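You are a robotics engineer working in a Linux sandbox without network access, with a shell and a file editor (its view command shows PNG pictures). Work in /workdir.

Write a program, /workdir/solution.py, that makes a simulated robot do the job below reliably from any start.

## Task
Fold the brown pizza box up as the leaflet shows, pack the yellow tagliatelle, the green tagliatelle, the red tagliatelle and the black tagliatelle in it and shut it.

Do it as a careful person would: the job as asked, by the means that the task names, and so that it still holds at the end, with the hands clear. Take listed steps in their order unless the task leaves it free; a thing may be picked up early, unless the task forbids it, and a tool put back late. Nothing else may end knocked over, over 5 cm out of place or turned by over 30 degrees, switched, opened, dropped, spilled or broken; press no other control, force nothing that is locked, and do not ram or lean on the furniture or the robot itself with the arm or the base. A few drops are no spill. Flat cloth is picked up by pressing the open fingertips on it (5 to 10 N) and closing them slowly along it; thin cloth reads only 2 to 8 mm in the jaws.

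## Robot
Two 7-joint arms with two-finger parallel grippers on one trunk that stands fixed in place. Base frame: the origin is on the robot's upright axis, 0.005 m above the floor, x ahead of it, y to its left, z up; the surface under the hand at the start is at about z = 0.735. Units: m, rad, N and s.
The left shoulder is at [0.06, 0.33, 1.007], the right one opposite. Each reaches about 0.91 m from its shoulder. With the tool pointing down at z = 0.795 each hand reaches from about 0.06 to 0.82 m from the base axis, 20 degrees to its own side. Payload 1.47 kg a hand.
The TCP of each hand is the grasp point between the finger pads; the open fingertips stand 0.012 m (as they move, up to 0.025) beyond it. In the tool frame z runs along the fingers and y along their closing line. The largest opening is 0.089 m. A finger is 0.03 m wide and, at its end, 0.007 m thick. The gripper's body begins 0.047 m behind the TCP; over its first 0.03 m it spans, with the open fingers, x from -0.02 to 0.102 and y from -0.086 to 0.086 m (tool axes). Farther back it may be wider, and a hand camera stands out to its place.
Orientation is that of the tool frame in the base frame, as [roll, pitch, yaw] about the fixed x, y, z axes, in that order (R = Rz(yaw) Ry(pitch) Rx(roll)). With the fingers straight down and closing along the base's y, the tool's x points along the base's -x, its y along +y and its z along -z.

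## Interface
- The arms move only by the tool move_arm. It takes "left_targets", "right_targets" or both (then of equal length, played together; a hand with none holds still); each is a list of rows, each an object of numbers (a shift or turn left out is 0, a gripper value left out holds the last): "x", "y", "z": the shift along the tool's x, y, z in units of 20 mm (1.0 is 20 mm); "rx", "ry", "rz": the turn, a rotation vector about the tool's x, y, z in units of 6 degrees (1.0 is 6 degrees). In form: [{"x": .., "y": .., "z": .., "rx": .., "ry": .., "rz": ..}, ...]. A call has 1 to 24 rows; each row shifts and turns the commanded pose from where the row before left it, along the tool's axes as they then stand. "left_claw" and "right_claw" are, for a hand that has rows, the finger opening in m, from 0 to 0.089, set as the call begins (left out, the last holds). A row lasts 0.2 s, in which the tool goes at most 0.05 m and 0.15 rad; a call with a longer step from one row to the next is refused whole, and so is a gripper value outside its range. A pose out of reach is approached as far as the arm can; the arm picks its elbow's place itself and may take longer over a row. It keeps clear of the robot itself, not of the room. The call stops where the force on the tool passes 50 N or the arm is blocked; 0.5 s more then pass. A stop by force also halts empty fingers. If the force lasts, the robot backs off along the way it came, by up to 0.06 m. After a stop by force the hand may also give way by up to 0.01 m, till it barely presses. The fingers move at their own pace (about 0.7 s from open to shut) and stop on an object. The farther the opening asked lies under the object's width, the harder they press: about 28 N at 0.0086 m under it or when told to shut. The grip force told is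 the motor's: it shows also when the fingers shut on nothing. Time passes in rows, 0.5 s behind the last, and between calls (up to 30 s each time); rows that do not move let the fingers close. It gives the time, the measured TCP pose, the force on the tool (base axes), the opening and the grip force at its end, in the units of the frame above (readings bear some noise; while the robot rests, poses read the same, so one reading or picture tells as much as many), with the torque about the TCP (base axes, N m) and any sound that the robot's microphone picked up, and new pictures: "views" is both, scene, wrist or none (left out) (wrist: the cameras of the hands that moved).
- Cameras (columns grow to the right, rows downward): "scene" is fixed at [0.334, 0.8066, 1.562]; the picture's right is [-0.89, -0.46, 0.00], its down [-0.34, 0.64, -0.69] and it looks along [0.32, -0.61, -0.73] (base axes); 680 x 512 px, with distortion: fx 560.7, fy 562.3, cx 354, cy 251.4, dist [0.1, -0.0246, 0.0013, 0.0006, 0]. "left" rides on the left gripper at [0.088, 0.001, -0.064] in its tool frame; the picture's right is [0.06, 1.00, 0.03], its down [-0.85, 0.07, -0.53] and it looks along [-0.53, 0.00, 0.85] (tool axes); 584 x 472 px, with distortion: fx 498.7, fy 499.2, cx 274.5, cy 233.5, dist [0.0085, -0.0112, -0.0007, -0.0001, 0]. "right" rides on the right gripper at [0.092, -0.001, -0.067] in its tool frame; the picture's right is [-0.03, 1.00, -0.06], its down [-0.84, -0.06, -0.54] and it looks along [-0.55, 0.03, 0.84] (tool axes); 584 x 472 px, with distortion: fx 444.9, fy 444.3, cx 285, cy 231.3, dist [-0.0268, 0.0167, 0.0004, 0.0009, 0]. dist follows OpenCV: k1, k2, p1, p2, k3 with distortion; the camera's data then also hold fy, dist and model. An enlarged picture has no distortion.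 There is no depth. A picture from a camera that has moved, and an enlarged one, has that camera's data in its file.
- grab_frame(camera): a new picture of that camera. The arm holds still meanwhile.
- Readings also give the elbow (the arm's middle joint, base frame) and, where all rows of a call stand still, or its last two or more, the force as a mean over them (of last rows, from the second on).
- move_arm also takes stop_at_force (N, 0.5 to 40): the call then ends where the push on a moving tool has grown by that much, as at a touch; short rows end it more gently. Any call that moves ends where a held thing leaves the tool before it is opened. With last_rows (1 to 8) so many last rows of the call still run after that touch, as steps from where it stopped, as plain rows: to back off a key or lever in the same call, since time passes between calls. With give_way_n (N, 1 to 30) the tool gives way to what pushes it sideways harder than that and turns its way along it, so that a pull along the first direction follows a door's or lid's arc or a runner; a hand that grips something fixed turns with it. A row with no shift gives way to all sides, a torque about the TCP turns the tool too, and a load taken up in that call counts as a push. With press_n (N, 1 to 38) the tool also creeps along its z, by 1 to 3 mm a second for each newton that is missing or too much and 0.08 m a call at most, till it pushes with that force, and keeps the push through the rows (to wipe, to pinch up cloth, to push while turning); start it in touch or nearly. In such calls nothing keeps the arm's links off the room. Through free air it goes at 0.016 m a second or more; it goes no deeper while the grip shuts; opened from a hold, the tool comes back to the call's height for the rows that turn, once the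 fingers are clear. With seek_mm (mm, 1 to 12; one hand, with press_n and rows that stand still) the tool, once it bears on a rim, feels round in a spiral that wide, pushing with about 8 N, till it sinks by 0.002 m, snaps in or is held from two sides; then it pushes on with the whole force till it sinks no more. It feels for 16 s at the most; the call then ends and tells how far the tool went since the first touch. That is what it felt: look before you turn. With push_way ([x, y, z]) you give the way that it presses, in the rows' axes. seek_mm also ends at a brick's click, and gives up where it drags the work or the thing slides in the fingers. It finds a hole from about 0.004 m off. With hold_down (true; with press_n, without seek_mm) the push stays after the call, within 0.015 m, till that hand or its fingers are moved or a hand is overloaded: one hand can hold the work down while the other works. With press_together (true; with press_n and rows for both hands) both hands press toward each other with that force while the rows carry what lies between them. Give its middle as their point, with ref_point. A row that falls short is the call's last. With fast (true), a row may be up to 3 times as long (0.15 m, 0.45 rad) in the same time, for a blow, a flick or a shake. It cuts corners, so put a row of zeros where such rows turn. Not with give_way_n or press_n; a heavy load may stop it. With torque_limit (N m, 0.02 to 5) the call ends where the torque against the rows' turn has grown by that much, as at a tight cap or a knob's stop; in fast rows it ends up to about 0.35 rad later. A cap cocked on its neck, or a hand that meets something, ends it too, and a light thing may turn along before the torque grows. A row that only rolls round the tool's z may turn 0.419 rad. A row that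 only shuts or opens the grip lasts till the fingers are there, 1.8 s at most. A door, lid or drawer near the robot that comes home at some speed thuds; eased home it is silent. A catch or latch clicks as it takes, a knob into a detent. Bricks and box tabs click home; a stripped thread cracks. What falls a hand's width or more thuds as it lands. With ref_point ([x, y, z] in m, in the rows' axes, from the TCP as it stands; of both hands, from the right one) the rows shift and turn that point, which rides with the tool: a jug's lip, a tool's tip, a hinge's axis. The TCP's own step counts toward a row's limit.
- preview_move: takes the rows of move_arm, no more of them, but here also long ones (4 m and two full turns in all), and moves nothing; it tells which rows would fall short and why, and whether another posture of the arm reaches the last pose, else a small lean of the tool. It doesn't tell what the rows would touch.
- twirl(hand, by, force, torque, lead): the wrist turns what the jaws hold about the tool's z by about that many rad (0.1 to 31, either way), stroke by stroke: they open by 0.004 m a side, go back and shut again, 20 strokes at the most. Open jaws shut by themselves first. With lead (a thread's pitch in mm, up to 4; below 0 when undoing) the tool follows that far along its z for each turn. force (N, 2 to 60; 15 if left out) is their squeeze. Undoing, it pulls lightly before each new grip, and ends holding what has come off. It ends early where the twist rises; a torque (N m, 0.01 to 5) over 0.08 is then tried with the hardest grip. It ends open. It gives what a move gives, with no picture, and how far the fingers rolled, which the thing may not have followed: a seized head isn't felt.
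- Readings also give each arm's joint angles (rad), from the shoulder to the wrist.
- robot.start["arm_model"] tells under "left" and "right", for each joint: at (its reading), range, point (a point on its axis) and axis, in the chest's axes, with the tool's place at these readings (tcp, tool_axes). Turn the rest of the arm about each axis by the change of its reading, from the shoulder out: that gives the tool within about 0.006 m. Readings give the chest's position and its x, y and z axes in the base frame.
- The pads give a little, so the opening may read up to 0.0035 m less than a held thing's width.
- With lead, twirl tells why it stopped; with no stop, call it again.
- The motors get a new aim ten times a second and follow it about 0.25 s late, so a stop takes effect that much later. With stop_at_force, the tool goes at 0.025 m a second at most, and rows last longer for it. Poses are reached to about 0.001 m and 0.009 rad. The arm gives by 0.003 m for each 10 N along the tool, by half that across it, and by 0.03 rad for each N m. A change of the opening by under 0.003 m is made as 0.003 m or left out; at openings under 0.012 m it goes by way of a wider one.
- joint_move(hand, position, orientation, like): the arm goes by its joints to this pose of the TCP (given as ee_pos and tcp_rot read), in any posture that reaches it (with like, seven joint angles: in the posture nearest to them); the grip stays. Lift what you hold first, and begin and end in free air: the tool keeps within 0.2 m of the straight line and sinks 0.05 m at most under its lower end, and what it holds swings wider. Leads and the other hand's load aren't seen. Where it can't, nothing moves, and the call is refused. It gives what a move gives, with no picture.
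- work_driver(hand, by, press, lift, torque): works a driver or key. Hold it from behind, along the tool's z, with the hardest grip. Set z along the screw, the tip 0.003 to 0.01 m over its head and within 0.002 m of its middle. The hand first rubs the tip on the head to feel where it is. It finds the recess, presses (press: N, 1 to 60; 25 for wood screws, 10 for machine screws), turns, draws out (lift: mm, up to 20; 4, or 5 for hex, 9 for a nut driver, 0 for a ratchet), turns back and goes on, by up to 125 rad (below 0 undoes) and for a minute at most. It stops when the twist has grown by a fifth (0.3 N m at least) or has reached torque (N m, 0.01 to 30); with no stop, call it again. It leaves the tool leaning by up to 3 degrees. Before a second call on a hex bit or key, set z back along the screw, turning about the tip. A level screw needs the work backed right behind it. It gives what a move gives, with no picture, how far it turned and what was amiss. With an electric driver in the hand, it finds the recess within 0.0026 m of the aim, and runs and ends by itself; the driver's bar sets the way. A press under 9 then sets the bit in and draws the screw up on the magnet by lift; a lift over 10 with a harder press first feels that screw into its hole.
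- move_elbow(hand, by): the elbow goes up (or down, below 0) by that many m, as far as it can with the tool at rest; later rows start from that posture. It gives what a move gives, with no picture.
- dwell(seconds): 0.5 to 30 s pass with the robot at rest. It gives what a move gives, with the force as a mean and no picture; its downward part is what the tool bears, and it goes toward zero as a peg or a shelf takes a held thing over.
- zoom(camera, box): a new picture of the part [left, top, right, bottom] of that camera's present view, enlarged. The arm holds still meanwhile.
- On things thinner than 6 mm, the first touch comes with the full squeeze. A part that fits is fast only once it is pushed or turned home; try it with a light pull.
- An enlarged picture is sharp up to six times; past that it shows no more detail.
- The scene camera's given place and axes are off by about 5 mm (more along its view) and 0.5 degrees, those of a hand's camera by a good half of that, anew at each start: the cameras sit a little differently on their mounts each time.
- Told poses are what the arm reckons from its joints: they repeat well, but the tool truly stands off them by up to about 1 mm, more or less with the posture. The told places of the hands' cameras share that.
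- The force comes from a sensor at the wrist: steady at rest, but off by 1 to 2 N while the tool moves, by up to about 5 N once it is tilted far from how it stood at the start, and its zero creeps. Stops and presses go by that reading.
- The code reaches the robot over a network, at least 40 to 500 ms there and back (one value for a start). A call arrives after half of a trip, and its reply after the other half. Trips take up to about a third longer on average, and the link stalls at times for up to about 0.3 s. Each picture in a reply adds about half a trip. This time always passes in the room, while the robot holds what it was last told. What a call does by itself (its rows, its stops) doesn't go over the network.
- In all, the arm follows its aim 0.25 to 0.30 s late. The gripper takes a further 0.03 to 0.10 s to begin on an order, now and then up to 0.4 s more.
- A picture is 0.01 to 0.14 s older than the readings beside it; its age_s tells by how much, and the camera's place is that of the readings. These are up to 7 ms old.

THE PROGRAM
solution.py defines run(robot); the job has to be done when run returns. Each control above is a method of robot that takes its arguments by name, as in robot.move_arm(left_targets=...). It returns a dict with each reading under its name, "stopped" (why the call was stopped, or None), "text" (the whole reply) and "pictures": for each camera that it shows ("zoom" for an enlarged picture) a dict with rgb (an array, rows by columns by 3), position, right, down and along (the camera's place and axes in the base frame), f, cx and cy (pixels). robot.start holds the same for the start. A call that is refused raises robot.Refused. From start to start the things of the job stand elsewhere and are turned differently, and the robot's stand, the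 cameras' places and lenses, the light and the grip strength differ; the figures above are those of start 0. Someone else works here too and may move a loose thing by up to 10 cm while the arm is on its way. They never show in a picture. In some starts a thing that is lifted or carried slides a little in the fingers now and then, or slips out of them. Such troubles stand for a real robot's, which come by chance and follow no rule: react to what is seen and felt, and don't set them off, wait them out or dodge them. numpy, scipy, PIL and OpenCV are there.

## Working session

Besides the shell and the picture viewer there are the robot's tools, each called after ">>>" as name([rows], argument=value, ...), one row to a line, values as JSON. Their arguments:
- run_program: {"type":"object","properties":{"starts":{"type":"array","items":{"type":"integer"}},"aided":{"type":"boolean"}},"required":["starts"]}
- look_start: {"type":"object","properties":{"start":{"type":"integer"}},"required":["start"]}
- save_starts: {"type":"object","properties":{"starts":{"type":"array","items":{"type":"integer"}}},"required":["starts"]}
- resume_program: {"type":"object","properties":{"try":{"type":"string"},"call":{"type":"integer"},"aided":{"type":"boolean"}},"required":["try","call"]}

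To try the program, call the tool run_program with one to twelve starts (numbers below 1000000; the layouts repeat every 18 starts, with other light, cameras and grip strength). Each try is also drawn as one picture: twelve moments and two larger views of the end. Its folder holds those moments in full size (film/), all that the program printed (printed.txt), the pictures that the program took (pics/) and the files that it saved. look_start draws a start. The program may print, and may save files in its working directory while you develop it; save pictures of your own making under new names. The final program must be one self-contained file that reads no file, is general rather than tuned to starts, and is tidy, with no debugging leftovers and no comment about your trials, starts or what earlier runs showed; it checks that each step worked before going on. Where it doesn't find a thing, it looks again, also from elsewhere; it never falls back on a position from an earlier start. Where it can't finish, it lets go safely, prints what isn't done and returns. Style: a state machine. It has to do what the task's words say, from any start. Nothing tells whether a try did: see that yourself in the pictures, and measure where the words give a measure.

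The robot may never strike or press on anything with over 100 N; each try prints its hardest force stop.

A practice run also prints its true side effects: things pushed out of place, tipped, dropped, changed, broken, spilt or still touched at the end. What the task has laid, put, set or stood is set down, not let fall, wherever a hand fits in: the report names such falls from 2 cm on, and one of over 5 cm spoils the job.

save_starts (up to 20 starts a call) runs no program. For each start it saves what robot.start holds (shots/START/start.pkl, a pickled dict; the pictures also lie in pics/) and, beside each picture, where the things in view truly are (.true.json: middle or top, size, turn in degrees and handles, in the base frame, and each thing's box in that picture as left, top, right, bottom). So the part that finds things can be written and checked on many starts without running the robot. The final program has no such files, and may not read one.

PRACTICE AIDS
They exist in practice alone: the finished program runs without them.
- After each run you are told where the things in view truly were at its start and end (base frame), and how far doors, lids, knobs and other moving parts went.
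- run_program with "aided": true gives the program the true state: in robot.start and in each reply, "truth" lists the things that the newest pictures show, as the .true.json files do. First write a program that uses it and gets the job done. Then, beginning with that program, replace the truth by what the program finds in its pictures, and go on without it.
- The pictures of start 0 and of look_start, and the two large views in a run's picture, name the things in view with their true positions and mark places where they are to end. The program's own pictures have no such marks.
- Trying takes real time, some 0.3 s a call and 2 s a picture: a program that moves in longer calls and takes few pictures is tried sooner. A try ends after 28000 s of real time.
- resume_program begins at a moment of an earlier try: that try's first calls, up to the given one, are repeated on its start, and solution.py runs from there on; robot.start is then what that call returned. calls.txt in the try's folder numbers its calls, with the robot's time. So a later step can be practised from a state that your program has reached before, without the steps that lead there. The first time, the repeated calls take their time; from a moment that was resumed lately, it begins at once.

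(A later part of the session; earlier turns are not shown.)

```bash
cd /workdir && cat src/b_arms.py src/d_work.py
```

```text
# ---------------------------------------------------------------- the hands

SHOULDERS = {"left": vec(60, 330, 1007), "right": vec(60, -330, 1007)}
LEFT_ELBOW_OUT = [-1.2, 1.0, 1.0, 1.8, 0.0, 1.2, -0.3]
WRIST_REACH = 628.0
WIDE_OPEN = 89.0
HALF_FINGER, TIP_THICKNESS, BACK_THICKNESS = 16.0, 6.3, 14.0
CAMERA_PLACE, CAMERA_AXIS = vec(90, 0, -65), vec(-0.53, 0, 0.85)


def finger_length(opening):
    """How far the fingertips stand beyond the TCP; they swing on links 55 mm long."""
    return np.sqrt(55.0 ** 2 - (opening / 2 - 9.0) ** 2) - 30.0


def downward(yaw, lean=0.0, toward=-X):
    """The tool pointing down, turned by yaw, with the wrist leaning toward a level direction."""
    return turn(np.cross(Z, toward), lean) @ turn(Z, yaw) @ np.diag([-1.0, 1.0, -1.0])


def pointing(along, camera_side):
    return np.column_stack([camera_side, np.cross(along, camera_side), along])


def tip_droop(axes, opening=0.0):
    """How far the lowest corner of the fingertips lies under their middle."""
    return HALF_FINGER * abs(axes[2, 0]) + (opening / 2 + TIP_THICKNESS) * abs(axes[2, 1])


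def hull(opening, margin):
    """Points on the fingers, their links, the gripper's body and its camera, from the fingertips in tool axes."""
    pad = opening / 2
    slices = ((3, -16, 16, pad + 2), (12, -16, 16, pad + 14), (48, -16, 16, pad + 24), (72, -20, 20, pad + 42),
              (75, 20, 105, 25), (105, 20, 105, 25), (110, -58, 38, 50), (150, -58, 38, 50))  # behind, x range, half y
    return np.array([(x, side * (half + margin), -behind) for behind, low, high, half in slices
                     for x in np.linspace(low - margin, high + margin, 5) for side in (1, -1, 0)[:2 if behind < 75 else 3]])


class Link:
    """The robot and its latest readings."""

    def __init__(self, robot):
        self.robot, self.reading = robot, robot.start
        self.clicks = 0

    def play(self, paths, **options):
        """Leads the hands together along their paths of TCP poses; gives the reason if they were stopped."""
        while any(paths.values()):
            count = min(24, max(map(len, paths.values())))
            rows = {f"{hand.name}_targets": [hand.row(*path[k]) if k < len(path) else {} for k in range(count)]
                    for hand, path in paths.items()}
            self.reading = self.robot.move_arm(**rows, **options)
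            self.clicks += self.reading["text"].count("click")
            stopped = self.reading["stopped"]
            if stopped:
                for hand in paths:
                    hand.trust_reading()
                if "left the tool" not in stopped or any(hand.carrying for hand in paths):
                    return stopped
                row = re.search(r"in row (\d+)", self.reading["text"])
                count = int(row[1]) if row else count
            paths = {hand: hand.subdivide(path[count:]) for hand, path in paths.items()}
        return None


class Hand:
    """One gripper, moved by the point between its fingertips."""

    def __init__(self, link, name):
        self.link, self.name, self.camera = link, name, Camera()
        self.opening = self.width
        self.loaded = self.carrying = False
        self.aim, self.aim_axes = self.tcp, self.axes

    def read(self, key):
        return np.array(self.link.reading[f"{self.name}_{key}"], float)

    @property
    def tcp(self):
        return self.read("ee_pos") * 1000

    @property
    def axes(self):
        return Rotation.from_euler("xyz", self.read("tcp_rot")).as_matrix()

    @property
    def width(self):
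        return float(self.read("gripper_width")) * 1000

    @property
    def tip(self):
        return self.tcp + self.axes[:, 2] * finger_length(self.width)

    @property
    def aim_tip(self):
        return self.aim + self.aim_axes[:, 2] * finger_length(self.opening)

    @property
    def force(self):
        return self.read("mean force" if f"{self.name}_mean force" in self.link.reading else "force")

    @property
    def squeeze(self):
        return float(self.read("grasp_force"))

    def view(self):
        return View(self.link.robot.grab_frame(camera=self.name)["pictures"][self.name], self.camera)

    def homeward(self, point):
        """The level way from a point to the shoulder."""
        return (SHOULDERS[self.name] - point) * [1, 1, 0]

    def heading(self, point):
        return bearing(*-self.homeward(point)[:2])

    def wrist_distance(self, tip, axes):
        """How far the wrist joint is from the shoulder with the shut fingertips at this pose."""
        along = axes[:, 2]
        rest = SHOULDERS[self.name] - (tip - 272.0 * along)
        return np.hypot(rest @ along, np.linalg.norm(rest - (rest @ along) * along) - 76.0)

    def wrist_turn(self, tip, axes):
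        """The tool's yaw, counted so that the camera never passes the shoulder, where the last joint ends."""
        middle = self.heading(tip) + (160 if self.name == "left" else -160)
        return (bearing(axes[1, 1] - axes[0, 0], -axes[0, 1] - axes[1, 0]) - middle + 180) % 360 + middle - 180

    def least_lean(self, tips, yaw, toward):
        """The least lean with which all these points are in reach."""
        return next((lean for lean in range(0, 50, 2)
                     if all(self.wrist_distance(tip, downward(yaw, lean, toward)) < WRIST_REACH for tip in tips)), 50)

    def trust_reading(self, share=1.0):
        """Draws the pose that the rows start from toward the measured one; for an unloaded hand."""
        error = Rotation.from_matrix(self.aim_axes.T @ self.axes).as_rotvec()
        self.aim = self.aim + share * (self.tcp - self.aim)
        self.aim_axes = self.aim_axes @ Rotation.from_rotvec(share * error).as_matrix()
        self.loaded = False

    def subdivide(self, targets, step=45.0):
        """These TCP poses, with as many between them as the rows' limits ask for."""
        path = [(self.aim, self.aim_axes)]
        for place, axes in targets:
            start, start_axes = path[-1]
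            rotation = Rotation.from_matrix(start_axes.T @ axes).as_rotvec()
            rows = max(1, np.linalg.norm(place - start) / step - 1e-6, np.linalg.norm(rotation) / 0.14 - 1e-6)
            path += [(start + k * (place - start), start_axes @ Rotation.from_rotvec(k * rotation).as_matrix())
                     for k in span(0, 1, 1 / rows)]
        return path[1:]

    def path(self, poses, step=45.0):
        return self.subdivide([(tip - axes[:, 2] * finger_length(self.opening), axes) for tip, axes in poses], step)

    def row(self, place, axes):
        rotation = Rotation.from_matrix(self.aim_axes.T @ axes).as_rotvec()
        values = [*(self.aim_axes.T @ (place - self.aim) / 20), *(np.degrees(rotation) / 6)]
        self.aim, self.aim_axes = place, axes
        return dict(zip(("x", "y", "z", "rx", "ry", "rz"), map(float, values)))

    def follow(self, poses, opening=None, step=45.0, rest=0, **options):
        """Moves through (tip, axes) poses, then rests for some rows; gives the reason if it was stopped."""
        if opening is not None:
            self.opening = opening
            options[f"{self.name}_claw"] = float(opening) / 1000
        path = self.path(poses, step)
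        return self.link.play({self: path + (path[-1:] or [(self.aim, self.aim_axes)]) * rest}, **options)

    def travel(self, poses, opening=None, **options):
        """Moves through poses that end in free air, easing into the last; gives how far that one was missed."""
        (before, _), (tip, axes) = [(self.aim_tip, None), *poses][-2:]
        short = tip + (before - tip) * 6 / max(12, np.linalg.norm(before - tip))
        if self.follow([*poses[:-1], (short, axes), (tip, axes)], opening, **options):
            raise Failed(f"the {self.name} hand was stopped on its way")
        missed = np.linalg.norm(self.tcp - self.aim)
        self.trust_reading(1.0 if self.loaded or missed > 2 else 0.5)
        return missed

    def shifted(self, *shifts):
        return [(self.aim_tip + shift, self.aim_axes) for shift in shifts]

    def grip(self, opening):
        self.follow([], opening, rest=1)
        return self.width

    def roll_for(self, tip, axes):
        """Rolls the tool about its own axis till it is turned as in this pose."""
        angle = self.wrist_turn(tip, axes) - self.wrist_turn(self.aim_tip, self.aim_axes)
        self.link.play({self: [(self.aim, self.aim_axes @ turn(Z, -part)) for part in span(0, angle, 23)]})
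        self.trust_reading()

    def go(self, tip, axes, level, opening=None):
        """Goes to a pose in free air: up to a level, across, and down."""
        here = self.aim_tip
        poses = self.shifted((level - here[2]) * Z) if here[2] < level - 3 else []
        if abs(self.wrist_turn(tip, axes) - self.wrist_turn(here, self.aim_axes)) > 70:
            if poses:
                self.travel(poses)
            self.roll_for(tip, axes)
            poses = []
        if self.travel(poses + [(vec(*tip[:2], max(level, tip[2])), axes), (tip, axes)], opening) > 2:
            self.travel([(tip, axes)])

    def swing(self, tip, axes, posture):
        """Goes by the joints to a pose in free air, with the arm as near to a posture as it can be."""
        self.link.reading = self.link.robot.joint_move(
            hand=self.name, position=((tip - axes[:, 2] * finger_length(self.opening)) / 1000).tolist(),
            orientation=Rotation.from_matrix(axes).as_euler("xyz").tolist(), like=posture)
        self.trust_reading()

    def feel(self, shift, force=3.0, step=2.0):
        """Creeps by the shift till the tool touches something; tells whether it did."""
        return bool(self.follow(self.shifted(shift), step=step, stop_at_force=force))

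    def press(self, direction, force, rows, poses=(), **options):
        """Pushes with a force, or with what the outstretched arm can give, through the poses and some rows more."""
        most = np.interp(np.linalg.norm(self.homeward(self.tip)), [620, 700, 790, 840], [38, 34, 28, 24])
        way = [float(value) for value in self.aim_axes.T @ unit(direction)]
        stopped = self.follow(poses, rest=rows, press_n=float(min(force, most)), push_way=way, **options)
        self.loaded = True
        return stopped

    def bearing_down(self):
        """The way to push so that the arm, as it gives, bears straight down."""
        return unit(0.35 * unit(self.homeward(self.tip)) - Z)

    def bear_down(self, force, rows=10):
        """Lands gently on what is under the tool, then pushes down on it and keeps pushing."""
        if force > 15 and self.force[2] < 6:
            self.press(self.bearing_down(), 11, 6, hold_down=True)
        return self.press(self.bearing_down(), force, rows, hold_down=True)

    def lift_off(self, height=45.0):
        """Ends a downward push and rises."""
        back = -self.bearing_down() * min(27, 0.75 * np.linalg.norm(self.force))
        self.travel(self.shifted(back, back + height * Z), step=20)


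# ---------------------------------------------------------------- handling the box

class Bench:
    """The two hands, what they know of the table and the box, and the moves that several steps share."""

    def __init__(self, robot):
        self.link = Link(robot)
        self.left, self.right = Hand(self.link, "left"), Hand(self.link, "right")
        self.holder = self.edge = None
        self.box = Frame((560, 150, TABLE_HEIGHT), 0.0)
        self.survey_views = []

    @property
    def box(self):
        """Where the box was last seen, shifted as far as the fingers that hold it down have given since."""
        drift = (self.holder.tip - self.anchor) * [1, 1, 0] if self.holder else 0
        return Frame(self.sighted.origin + drift, self.sighted.yaw)

    @box.setter
    def box(self, frame):
        self.sighted, self.anchor = frame, self.holder.tip if self.holder else None

    def pose(self, point, axes):
        return self.box.world(point), self.box.axes @ axes

    def level(self, height):
        return self.box.origin[2] + height

    def hover(self, hand, point, axes, height, opening=0.0):
        hand.go(*self.pose(point, axes), self.level(height), opening)

    def look(self, hand, target, axes, distance, height=150.0):
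        """The view of a point from that far away."""
        tip = target - axes @ (distance * CAMERA_AXIS + CAMERA_PLACE - finger_length(WIDE_OPEN) * Z)
        hand.go(tip, axes, self.level(height), WIDE_OPEN)
        return hand.view()

    def look_at_lid(self, more=0.0):
        target = self.box.world((0, 225, 0))
        return self.look(self.left, target, downward(max(self.left.heading(target) + 22, 10)), 330 + more, 130 + more)

    def look_down(self, hand, target, distance):
        home = hand.homeward(target)
        return self.look(hand, target, downward(bearing(*home[:2]), 30, home), distance, 240)

    def look_into_tray(self, more=0.0):
        return self.look(self.left, *self.pose((-30, -10, 50), downward(270)), 480 + more / 3, 240).by_hue()

    def go_behind_lid(self):
        """Brings the left hand high behind the lid, with all its joints far from their ends."""
        self.left.swing(*self.pose((-20, 370, 270), downward(180, 35, Y)), LEFT_ELBOW_OUT)

    def locate(self, look, marks):
        """Finds the box anew; where it isn't near its last place, looks from farther off and searches."""
        for more in (0, 60, 120):
            view = look(more)
            guess = search_box([view], marks, self.box, 120, 25) if more else self.box
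            box, support = fit_box([view], marks, guess)
            seen(self, 'locate', view, box, marks, support)  #D
            if support >= 12 and view.contrast(box.world(marks[:, 0]), marks[:, 1] @ box.axes.T, 5) > 0.2:
                self.box = box
                return view
        raise Failed("the box was lost from sight")

    def clearance(self, footprint):
        """A function that tells how far this footprint, in some frame, stays from the things on the table."""
        grid = self.edge.world(np.moveaxis(np.mgrid[5:450:4, -450:800:4, 5:6], 0, -1)[:, :, 0])
        blocked = ndimage.binary_opening(seen_blocked(self.survey_views, self.edge, grid), np.ones((3, 3)))
        things = grid[blocked & ~ndimage.binary_erosion(blocked)]

        def gap(frame):
            x, y, _ = frame.local(things).T
            return min(np.hypot(np.maximum(abs(x) - half, 0), y - np.clip(y, front, back)).min(initial=500)
                       for half, front, back in footprint)
        return gap

    def plan_shift(self, stations, footprint, poses):
        """The frames on the way to the free station at which the hands best reach these poses."""
        gap = self.clearance(footprint)
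        least = min(8, gap(self.box) - 1)

        def cost(frame):
            reach = max(hand.wrist_distance(frame.world(point), frame.axes @ axes) for hand, point, axes in poses)
            return (max(reach, 560) + 30 * max(0, 16 - gap(frame)) + abs(frame.yaw - self.edge.yaw)
                    + 0.05 * np.linalg.norm(frame.origin - self.box.origin))

        goal = min(stations, key=cost)
        ways = [[Frame(self.box.origin + k * (goal.origin - self.box.origin) + bow * sin(180 * k) * self.edge.axes @ Y,
                       self.box.yaw + k * (goal.yaw - self.box.yaw)) for k in span(0, 1, 1 / 16)]
                for bow in (0, 15, 30, 50, 80)]
        log('station', fm(self.edge.local(self.box.origin)), round(self.box.yaw - self.edge.yaw), '->', fm(self.edge.local(goal.origin)), round(goal.yaw - self.edge.yaw), 'cost', round(cost(goal)), 'gap', round(gap(goal)))  #D
        return max(ways, key=lambda way: min(least, *map(gap, way)))

    def is_at(self, frame, distance, angle):
        return np.linalg.norm((frame.origin - self.box.origin)[:2]) < distance and abs(frame.yaw - self.box.yaw) < angle

    def hold(self, hand, place, axes, force, height=100.0):
        """Holds the card down with the shut fingertips; the other hand then lets go."""
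        self.hover(hand, vec(*place, CARD + tip_droop(axes) + 4), axes, height)
        if hand.bear_down(force):
            hand.bear_down(0.8 * force)
        note(self, 'hold', hand)  #D
        if hand.force[2] < 0.4 * force:
            raise Failed(f"the {hand.name} hand does not bear on the card")
        self.let_go()
        self.holder, self.anchor = hand, hand.tip

    def holds(self, hand):
        if self.holder and self.holder.force[2] < 9:
            self.let_go()
        return self.holder is hand

    def let_go(self, height=45.0):
        if self.holder:
            self.sighted, hand, self.holder = self.box, self.holder, None
            hand.lift_off(height)

    def withdraw(self, for_good=False):
        """Opens the jaws and backs the hands off the work; one that holds the box down stays for another try."""
        for hand in (self.left, self.right):
            if hand is self.holder and not for_good or hand.tip[2] > self.level(220):
                continue
            hand.carrying = False
            if hand.squeeze > 1 and hand.width > CARD / 2:
                hand.grip(min(WIDE_OPEN, max(24, hand.width + 9)))
            hand.follow(hand.shifted(-100 * hand.aim_axes[:, 2]), step=20)
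            hand.trust_reading()

    def pry(self, hand, hinge, out, length, axes, half, force, angle):
        """Swings a flat panel up by pressing on its edge, far enough for it to stay off the table."""
        self.hover(hand, hinge + (length + half + 5) * out + (6 + tip_droop(axes)) * Z, axes, 70)
        out, zero = self.box.axes @ out, hand.force
        if hand.feel(-18 * Z):
            hand.follow(hand.shifted(min(0, self.level(tip_droop(axes) - 2) - hand.tip[2]) * Z))
        note(self, 'table', hand)  #D
        hand.press(-out, force, 10)
        note(self, 'loaded', hand)  #D

        def way(a):
            return cos(a) * out + sin(a) * Z

        for stage in ((0, 1, 0.45), (1, 2, 1.9), (2, 3, 3)):
            start, end, push = angle / 3 * vec(*stage)
            arc = hand.shifted(*(length * (way(a) - way(start)) for a in span(start, end, 3)))
            stopped = hand.press(-way(push), force, 0, arc)
            lifted = stage[1] == 3 or not stopped and (hand.force - zero) @ way(end) > 3
            note(self, 'pry', hand)  #D
            if not lifted:
                break
        hand.travel(hand.shifted(24 * way(angle), 14 * way(angle) + 32 * out), step=15)
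        note(self, 'off', hand)  #D
        return lifted
```

```bash
cd /workdir && cat src/e_job.py
```

```text
# ---------------------------------------------------------------- the job

BLANK_FOOTPRINT = ((140, -150, 150), (78, -201, 348), (18, -238, 0), (123, 150, 297))  # half width, front, back
TRAY_FOOTPRINT = ((85, -90, 348), (20, -112, 0), (123, 150, 297))
OVERHANG = 28.0
SLIP = 0.1  # the share of a drag by which the card lags behind the fingers
PRY_LINE = -60.0
CORNERS = ((31, 31), (31, -31), (-31, 31), (-31, -31))


class Job(Bench):
    """The steps. Each checks its result and raises Failed where it isn't there."""

    def __init__(self, robot):
        super().__init__(robot)
        self.attempt = 0
        self.slant, self.lid = 0.0, 35.0
        self.blank_views, self.found = [], None
        self.last_seen, self.packed, self.set_down = {}, {}, None

    def survey(self):
        """Finds the blank and the table's edge, and learns how the cameras sit."""
        views = []
        for aside in (0, 130, -130):
            views += [self.look(hand, vec(545, y + aside, TABLE_HEIGHT), downward(yaw, 10, X), 480, 250)
                      for hand, y, yaw in ((self.left, 260, 8), (self.right, -190, 0))]
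            guess = search_box(views[-2:], BLANK_MARKS, Frame((560, 150, TABLE_HEIGHT), 0.0), 260, 70)
            box, support = fit_box(views[-2:], BLANK_MARKS, guess, free_height=True)
            if support >= 25 and find_table_edge(views, box.origin[2]):
                break
        else:
            raise Failed("the flat box was not found")
        self.box = box
        self.blank_views = [self.look(self.left, *self.pose((0, y, 0), downward(yaw, 10, toward)), 400, 270)
                            for y, yaw, toward in ((50, 90, Y), (130, 270, -Y))]
        self.blank_views.append(self.look_down(self.right, self.box.world((0, -110, 0)), 370))
        guess = search_box(self.blank_views, BLANK_MARKS, box, 120, 25)
        if self.is_at(guess, 12, 3):
            self.blank_views += views[-2:]
        self.box, support = fit_box(self.blank_views, BLANK_MARKS, guess, [self.left.camera, self.right.camera], True)
        seen(self, 'survey', self.blank_views[1], self.box, BLANK_MARKS, support)  #D
        keep('survey', views + self.blank_views[:3])  #D
        if any(fit_box([view], BLANK_MARKS, self.box)[1] < 12 for view in self.blank_views[:3]):
            raise Failed("the views of the flat box do not agree")
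        self.found = self.box
        self.survey_views = views + self.blank_views[:3]
        self.edge = find_table_edge(self.survey_views, self.box.origin[2])

    def slide(self):
        """Draws the blank to where both hands reach it, with its near side over the table's edge."""
        left, right = self.left, self.right
        inset = SIDE_HINGE + SIDE_HEIGHT - OVERHANG
        way = self.plan_shift(
            [Frame(self.edge.world((inset, y, 0)), self.edge.yaw) for y in range(0, 420, 5)], BLANK_FOOTPRINT,
            [(left, (160, PRY_LINE, 0), downward(0)), (right, (0, PRY_LINE, 0), downward(0))])
        back = min(((x, y, 0) for y in (215, 170, 120) for x in (0, 25, 50)),
                   key=lambda point: max(0, 40 - self.edge.local(self.box.world(point))[0]))
        front = (0, -170, 0)
        ends = [frame.world(front) - 15 * Z for frame in (self.box, way[-1])]
        home = right.homeward(ends[0])
        yaw = bearing(*home[:2])
        leaning = self.box.axes.T @ downward(yaw, right.least_lean(ends, yaw, home), home)
        runs = np.linalg.norm(way[-1].world([back, front]) - self.box.world([back, front]), axis=1) + 1
        forces = 5 + 12 * runs / runs.max()
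        self.hover(left, vec(*back) + 20 * Z, downward(90), 130)
        if not left.feel(-35 * Z):
            raise Failed("the card was not felt")
        for frame in (self.sighted, self.found, *way):
            frame.origin[2] = left.tip[2] - CARD
        note(self, 'card', left)  #D
        left.bear_down(forces[0], 6)
        self.hold(right, front[:2], leaning, forces[1], 130)
        beyond = Frame(way[-1].origin + SLIP * (way[-1].origin - self.box.origin),
                       way[-1].yaw + SLIP * (way[-1].yaw - self.box.yaw))
        grips = {hand: (self.box.local(hand.aim_tip), self.box.axes.T @ hand.aim_axes) for hand in (left, right)}
        self.link.play({hand: hand.path([(frame.world(grip), frame.axes @ axes) for frame in way + [beyond]])
                        for hand, (grip, axes) in grips.items()})
        note(self, 'slid', left, right)  #D
        self.box = way[-1]
        self.let_go(60)
        left.lift_off()
        self.found, _ = fit_box(self.blank_views, BLANK_MARKS, self.found, [left.camera, right.camera])
        self.edge = find_table_edge(self.survey_views, self.box.origin[2])
        self.locate(self.look_at_lid, BLANK_MARKS)
        if not self.is_at(way[-1], 10, 2.5):
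            raise Failed("the flat box did not come along")

    def raise_side(self, side):
        """Folds a side wall so far over that it springs back to upright."""
        hand, axes, hinge, out = self.left, downward(0), vec(SIDE_HINGE * side, PRY_LINE, 0), side * X
        if not self.holds(self.right):
            self.hold(self.right, (0, PRY_LINE), downward(0, 35, -Y), 34, 60)
        self.locate(self.look_at_lid, LID_MARKS)
        force = (21 if side > 0 else 14) + 2 * self.attempt
        if not self.pry(hand, hinge, out, SIDE_HEIGHT, axes, HALF_FINGER, force, 54):
            raise Failed("a side slipped off the finger")

        def at(angle, slack=-4.0):
            under = np.interp(angle, [35, 60, 90, 130], [9, 15, 15, 10])
            radius, under = (SIDE_HEIGHT, under) if angle <= 90 else (SIDE_HEIGHT - under, 0)
            across = radius * cos(angle) + 1.5 * sin(angle) + HALF_FINGER + slack
            height = max(1.5, 1.5 + radius * sin(angle) - 1.5 * cos(angle) - under)
            return self.pose(hinge + across * out + np.interp(angle, [40, 85], [0, 55]) * Y + height * Z, axes)

        hand.travel([at(12, 5)])
        hand.follow([at(a, np.interp(a, [15, 25, 50, 80], [-3, -9, -9, -4])) for a in (*span(12, 50, 5), *span(50, 140, 7.5))])
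        note(self, 'folded', hand)  #D
        way = unit(hand.bearing_down() - 0.4 * self.box.axes @ out)
        hand.press(way, 34, 10)
        note(self, 'crushed', hand)  #D
        height = self.box.local(hand.tip)[2]
        hand.travel(hand.shifted(-36 * way), step=20)
        hand.travel([at(a, 0) for a in span(130, 70, 14)] + [at(70, 8), self.pose((130 * side, 30, 100), axes)])
        note(self, 'side', hand)  #D
        if height < 2 * CARD + 2:
            raise Failed("a side was not under the finger")

    def tuck_ear(self, side, end):
        """Sweeps an ear from wherever it points round to the inside of its wall."""
        hand = self.left
        axes = downward(max(0, hand.heading(self.box.world((0, 130 * end, 0))) - self.box.yaw + 5))

        def at(angle, slack=0.0, height=32.0):
            along, behind = vec(-sin(angle) * side, cos(angle) * end, 0), vec(cos(angle) * side, sin(angle) * end, 0)
            return vec(84 * side, 83 * end, height) + 38 * along + (HALF_FINGER + 1 + slack) * behind

        self.hover(hand, at(-80, 12), axes, 85)
        hand.follow([self.pose(at(a), axes) for a in span(-80, 170, 12)])
        above = [at(60, 0, 74), (46 * side, 85 * end, 70)]
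        hand.travel([self.pose(point, axes) for point in [at(a) for a in span(170, 60, 20)] + above])
        there = hand.feel(-25 * Z)
        hand.travel([self.pose((40 * side, 85 * end, height), axes) for height in (51, 51, 51, 85)])
        note(self, 'ear', hand)  #D
        if not there:
            raise Failed("an ear did not stay folded in")

    def back_ears(self):
        self.locate(self.look_at_lid, LID_MARKS)
        for side in (1, -1):
            self.tuck_ear(side, 1)

    def front_ears(self):
        self.let_go()
        self.hold(self.right, (0, -175), downward(0, 35, -Y), 18, 60)
        self.locate(self.look_at_lid, LID_MARKS)
        for side in (-1, 1):
            self.tuck_ear(side, -1)

    def front_axes(self, tilt=0.0):
        """The right tool for the front wall: tilted about the crease, and leaning along it as its reach needs."""
        return turn(Y, -self.slant) @ downward(180, tilt, -Y)

    def at_front(self, y, z, tilt=0.0, x=0.0):
        return self.pose((x, y, z + HALF_FINGER * sin(self.slant)), self.front_axes(tilt))

    def hold_for_front(self):
        if not self.holds(self.left):
            self.locate(self.look_at_lid, LID_MARKS)
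            self.hold(self.left, (0, 50), downward(10, 16, Y), 27)

    def pry_front(self):
        hand = self.right
        self.hold_for_front()
        self.slant = hand.least_lean([self.box.world((0, -70, 5))], 0, self.box.axes @ -X)
        self.hover(hand, (0, -220, 100), downward(0, 20, -Y), 70)
        if not self.pry(hand, TOP_HINGE * Y, -Y, TOP_HINGE - FRONT_EDGE, self.front_axes(), TIP_THICKNESS,
                        8 + 2.5 * self.attempt, 63):
            raise Failed("the front wall slipped off the finger")

    def raise_front(self):
        """Swings the front wall up against the ears by the inner wall, and folds its top over them."""
        hand = self.right
        self.hold_for_front()

        def wall(angle, slack=0.0):
            tilt = np.interp(angle, [10, 28, 62, 100], [0, 30, 30, 0])
            radius = np.interp(angle, [2, 10, 28, 45, 100], [110, 108, 98, 90, 87]) - 5 * self.attempt + slack
            out, up = radius * vec(cos(angle), sin(angle)) + TIP_THICKNESS * vec(cos(tilt), -sin(tilt))
            return self.at_front(FRONT_HINGE - out, max(1.5, up - np.interp(angle, [10, 45], [15, 5])), tilt)

        def top(angle):
            corner = np.interp(angle, [70, 110], [-1, 0]) * TIP_THICKNESS
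            return self.at_front(-88 + corner + 32 * sin(angle), 56 + 32 * cos(angle))

        hand.go(*wall(2, 14), hand.aim_tip[2], 0.0)
        zero = hand.force
        note(self, 'free', hand)  #D
        hand.follow([wall(a) for a in span(2, 100, 4)], step=12)
        note(self, 'wall', hand)  #D
        hand.follow([top(a) for a in span(30, 104, 7)])
        note(self, 'top', hand)  #D
        folded = (hand.force - zero)[2] > 2
        hand.travel([top(80), top(40), self.at_front(-100, 112), self.at_front(-170, 112)], step=20)
        note(self, 'released', hand)  #D
        if not folded:
            raise Failed("the front wall did not come up")

    def roll_front(self):
        """Closes the jaws round the front wall, so that the inner wall comes down over the ears."""
        hand = self.right
        self.hold_for_front()

        def jaws(angle, back=0.0):
            share = (angle - 60) / 120
            outer = vec(-88.5, 28 - 8 * share)
            inner = (vec(-84 + 3.5 * share, 60 - 5 * share) + 36 * vec(sin(angle), cos(angle))
                     + 1.5 * vec(-cos(angle), sin(angle)))
            y, z = (outer + inner) / 2
            return [self.at_front(y - back, z, bearing(*inner - outer))], np.linalg.norm(inner - outer)

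        hand.go(*self.at_front(-170, 80), hand.aim_tip[2])
        hand.travel(*jaws(60, 48))
        for angle in range(60, 166, 15):
            hand.follow(*jaws(angle), step=6 if angle == 60 else 4)
        note(self, 'vee', hand)  #D
        hand.follow([self.at_front(-75, 18)], 32, step=4)
        note(self, 'low', hand)  #D
        if hand.tip[2] > self.level(38):
            raise Failed("the inner wall did not come down")

    def lock_tabs(self):
        """Bears on the wall's top with the heel of the hand. A loose pinch lets the tabs sink, a hard one lines them up."""
        hand, heard = self.right, self.link.clicks
        heeled = turn(Y, -45) @ downward(180)
        for opening, height in ((32, 27), (25, 28), (18, 31), (12, 34), (0, 35)):
            pose = self.pose((28, max(opening, 9) / 2 - 88, height), heeled)
            hand.follow([pose], opening, step=5 if opening > 30 else 1.5)
        note(self, 'pinch', hand)  #D
        hand.grip(9)
        hand.bear_down(11)
        way = hand.bearing_down() + 0.25 * self.box.axes @ Y
        for opening, force in ((9, 20), (9, 30), (9, 36), (0, 34), (9, 37), (0, 20), (9, 37), (0, 34), (10, 38), (0, 36)):
            hand.press(way, force, 8, opening=opening, hold_down=True)
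            note(self, f'borne {opening} {force}', hand)  #D
            if self.link.clicks > heard:
                break
        hand.press(way, 37, 8, opening=26)
        if self.link.clicks == heard:
            hand.grip(WIDE_OPEN)
        hand.lift_off(70)
        note(self, 'off', hand)  #D
        if self.link.clicks == heard:
            raise Failed("they did not click")

    def pinch_front(self):
        """Takes the tray by its front wall; gives the fingertips' pose in its frame."""
        hand = self.right
        self.slant = hand.least_lean([self.box.world((0, -83.5, 30))], 0, self.box.axes @ -X)
        hand.go(*self.at_front(-83.5, 30), self.level(85), 32)
        if not 2 * CARD < hand.grip(0) < 3 * CARD + 3:
            self.drop_front()
            raise Failed("the front wall is not in the jaws")
        return self.box.local(hand.aim_tip), self.box.axes.T @ hand.aim_axes

    def drop_front(self):
        self.right.grip(32)
        self.right.travel(self.right.shifted(60 * Z))

    def draw_tray(self):
        """Draws the tray by its front wall to where the left hand reaches round the lid."""
        left, right = self.left, self.right
        way = self.plan_shift(
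            [Frame(self.edge.world((110, y, 0)), self.edge.yaw + yaw) for y in range(0, 420, 10) for yaw in range(0, 31, 5)],
            TRAY_FOOTPRINT, [(left, *self.at_wing(1, 0, 370)), (left, vec(90, 360, 100), downward(180, 70, Y)),
                             (right, (32, 32, 5), downward(0))])
        if not self.holder:
            self.locate(self.look_at_lid, LID_MARKS)
        grip, axes = self.pinch_front()
        self.let_go(70)
        self.hover(left, (0, 200, 150), downward(40), 120)
        right.follow([(frame.world(grip), frame.axes @ axes) for frame in way])
        self.box = way[-1]
        self.drop_front()
        self.locate(self.look_at_lid, LID_MARKS)
        if not self.is_at(way[-1], 15, 4):
            raise Failed("the tray did not come along")

    def raise_back(self):
        """Tips the tray to get a finger under the lid, and creases the back wall by it."""
        left, right = self.left, self.right
        self.locate(self.look_at_lid, LID_MARKS)
        grip, axes = self.pinch_front()

        def tipped(angle):
            return self.pose(turn(X, angle) @ (grip + 88 * Y) - 88 * Y, turn(X, angle) @ axes)

        def under(angle, back=0.0):
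            lean = np.interp(angle, [10, 90], [50, 15])
            tool = downward(180, lean, Y)
            return (BACK_HINGE + 260 * lid_axes(angle)[0] + BACK_THICKNESS * vec(0, cos(lean), -sin(lean))
                    + 25 * tool[:, 2] + back * Y), tool

        self.go_behind_lid()
        self.hover(left, *under(8, 35), 100)
        right.follow([tipped(a) for a in span(0, 9, 2)])
        left.travel([self.pose(*under(8))])
        note(self, 'under', left)  #D
        right.follow([tipped(a) for a in span(9, 0, 2)])
        left.follow([self.pose(*under(a)) for a in span(8, 100, 5)], rest=3)
        note(self, 'back', left, right)  #D
        left.travel([self.pose(*under(a)) for a in span(100, 35, 6)] + [self.pose(*under(33, 60))], rest=3)
        self.drop_front()
        view = self.look_at_lid(80)

        def likeness(angle):
            points, normals = (LID_MARKS[:, 0] - BACK_HINGE) @ turn(X, -angle), LID_MARKS[:, 1] @ turn(X, -angle)
            return view.contrast(self.box.world(points + BACK_HINGE), normals @ self.box.axes.T, 6)

        self.lid = max(range(60), key=likeness)
        note(self, f'lid {self.lid} {likeness(self.lid):.2f}')  #D
        if self.lid < 20 or likeness(self.lid) < 0.2:
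            raise Failed("the back wall did not stay up")

    def seat_tabs(self):
        hand = self.right
        self.hover(hand, (0, -190, 110), downward(180), 75)
        self.locate(self.look_into_tray, RIM_MARKS)
        self.hover(hand, (0, -83, 63), downward(180), 75)
        hand.bear_down(11, 6)
        hand.press(hand.bearing_down() + 0.2 * self.box.axes @ Y, 37, 14, hold_down=True)
        note(self, 'home', hand)  #D
        height = self.box.local(hand.tip)[2]
        hand.lift_off(25)
        self.hover(hand, (0, -190, 110), downward(180), 75)
        if abs(height - WALL_HEIGHT - CARD) > 4:
            raise Failed("the front wall's top was not felt")

    def at_wing(self, side, angle, depth=265.0, radius=44.0):
        up, inward = lid_axes(self.lid + 2)
        out = side * X * cos(angle) + inward * sin(angle)
        return BACK_HINGE + (depth - BACK_HINGE[1]) * up + WING_HINGE * side * X + radius * out, pointing(-up, out)

    def hold_tray(self):
        if not self.holds(self.right):
            self.locate(self.look_into_tray, RIM_MARKS)
            self.go_behind_lid()
            self.hold(self.right, (0, 20), downward(180, 28, -Y), 28)

    def crease_wing(self, side):
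        """Takes a wing of the raised lid in the jaws and turns it inward."""
        hand = self.left
        self.hold_tray()

        def at(*place):
            return self.pose(*self.at_wing(side, *place))

        hand.roll_for(*at(20, 370))
        hand.travel([at(20, 370)], WIDE_OPEN)
        hand.travel([at(20, 277)], step=25)
        if not CARD / 2 < hand.grip(0) < 2 * CARD:
            raise Failed("a wing is not in the jaws")
        hand.follow([at(a) for a in span(20, 135, 7.5)])
        note(self, 'wing', hand, self.right)  #D
        hand.follow([at(a) for a in span(135, 70, 7.5)])
        hand.grip(24)
        hand.travel([at(70, 385, 55)], step=25)
        note(self, 'out', hand)  #D

    def set_wing(self, side):
        """Squeezes a creased wing flat onto the lid, so that it springs back to square."""
        hand = self.left
        self.hold_tray()

        def jaws(angle, inner, outer, tilt=24.0, back=0.0):
            up, inward = lid_axes(angle)
            along, out = -up * cos(tilt) - side * X * sin(tilt), side * X * cos(tilt) - up * sin(tilt)
            inner, outer = (out * across + inward * off for across, off in (inner, outer))
            camera_side = np.cross(unit(inner - outer), along)
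            return self.pose(BACK_HINGE + (181 + back) * up + WING_HINGE * side * X + (inner + outer) / 2
                             + HALF_FINGER * side * camera_side, pointing(along, camera_side))

        def scoop(angle, back=0.0):
            return jaws(angle, (15, 26), (-7, -3), 0, back)

        hand.roll_for(*scoop(20, 110))
        hand.travel([scoop(20, 110)], 36)
        hand.travel([scoop(20)], step=25)
        hand.follow([scoop(a) for a in span(20, 78, 6)])
        hand.follow([jaws(78, (-3, 30), (-12, -2), 12), jaws(78, (-22, 30), (-22, -2))], 32, step=4)
        hand.follow([jaws(78, (-26, 12), (-26, -2))], 14, step=4)
        hand.follow([jaws(78, (-32, 12), (-32, -2))], step=4)
        hand.follow([jaws(78, (-32, 5), (-32, -2))], 0, rest=2)
        note(self, 'crush', hand, self.right)  #D
        width = hand.width
        hand.follow([jaws(78, (-16, 34), (-16, -2))], 36, rest=1)
        hand.travel([scoop(78), *(scoop(a) for a in span(78, 20, 6)), scoop(20, 110)])
        note(self, 'out', hand)  #D
        if not 1.5 * CARD < width < 4 * CARD:
            raise Failed("a wing was not folded flat")

    def crease_flap(self):
        hand = self.left
        self.hold_tray()

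        def at(lid, angle, radius=20.0):
            along = lid_axes(lid + angle)[0]
            return self.pose(BACK_HINGE + (WALL_HEIGHT + LID_LENGTH) * lid_axes(lid)[0] + radius * along,
                             pointing(-along, X))

        hand.travel([at(self.lid, 0, 80)], WIDE_OPEN)
        hand.travel([at(self.lid, 0, 32)], step=25)
        if not CARD / 2 < hand.grip(0) < 2 * CARD:
            raise Failed("the lid's flap is not in the jaws")
        hand.follow([at(a, 0) for a in span(self.lid, 22, 5)] + [at(22, a) for a in span(0, 110, 7.5)])
        note(self, 'flap', hand, self.right)  #D
        hand.follow([at(22 + 12 * k, 110 - 55 * k) for k in span(0, 1, 1 / 8)])
        hand.grip(24)
        hand.travel([at(34, 55, 90), self.pose((0, 370, 220), downward(180, 10, Y))])
        self.let_go(70)
        note(self, 'out', hand)  #D
```

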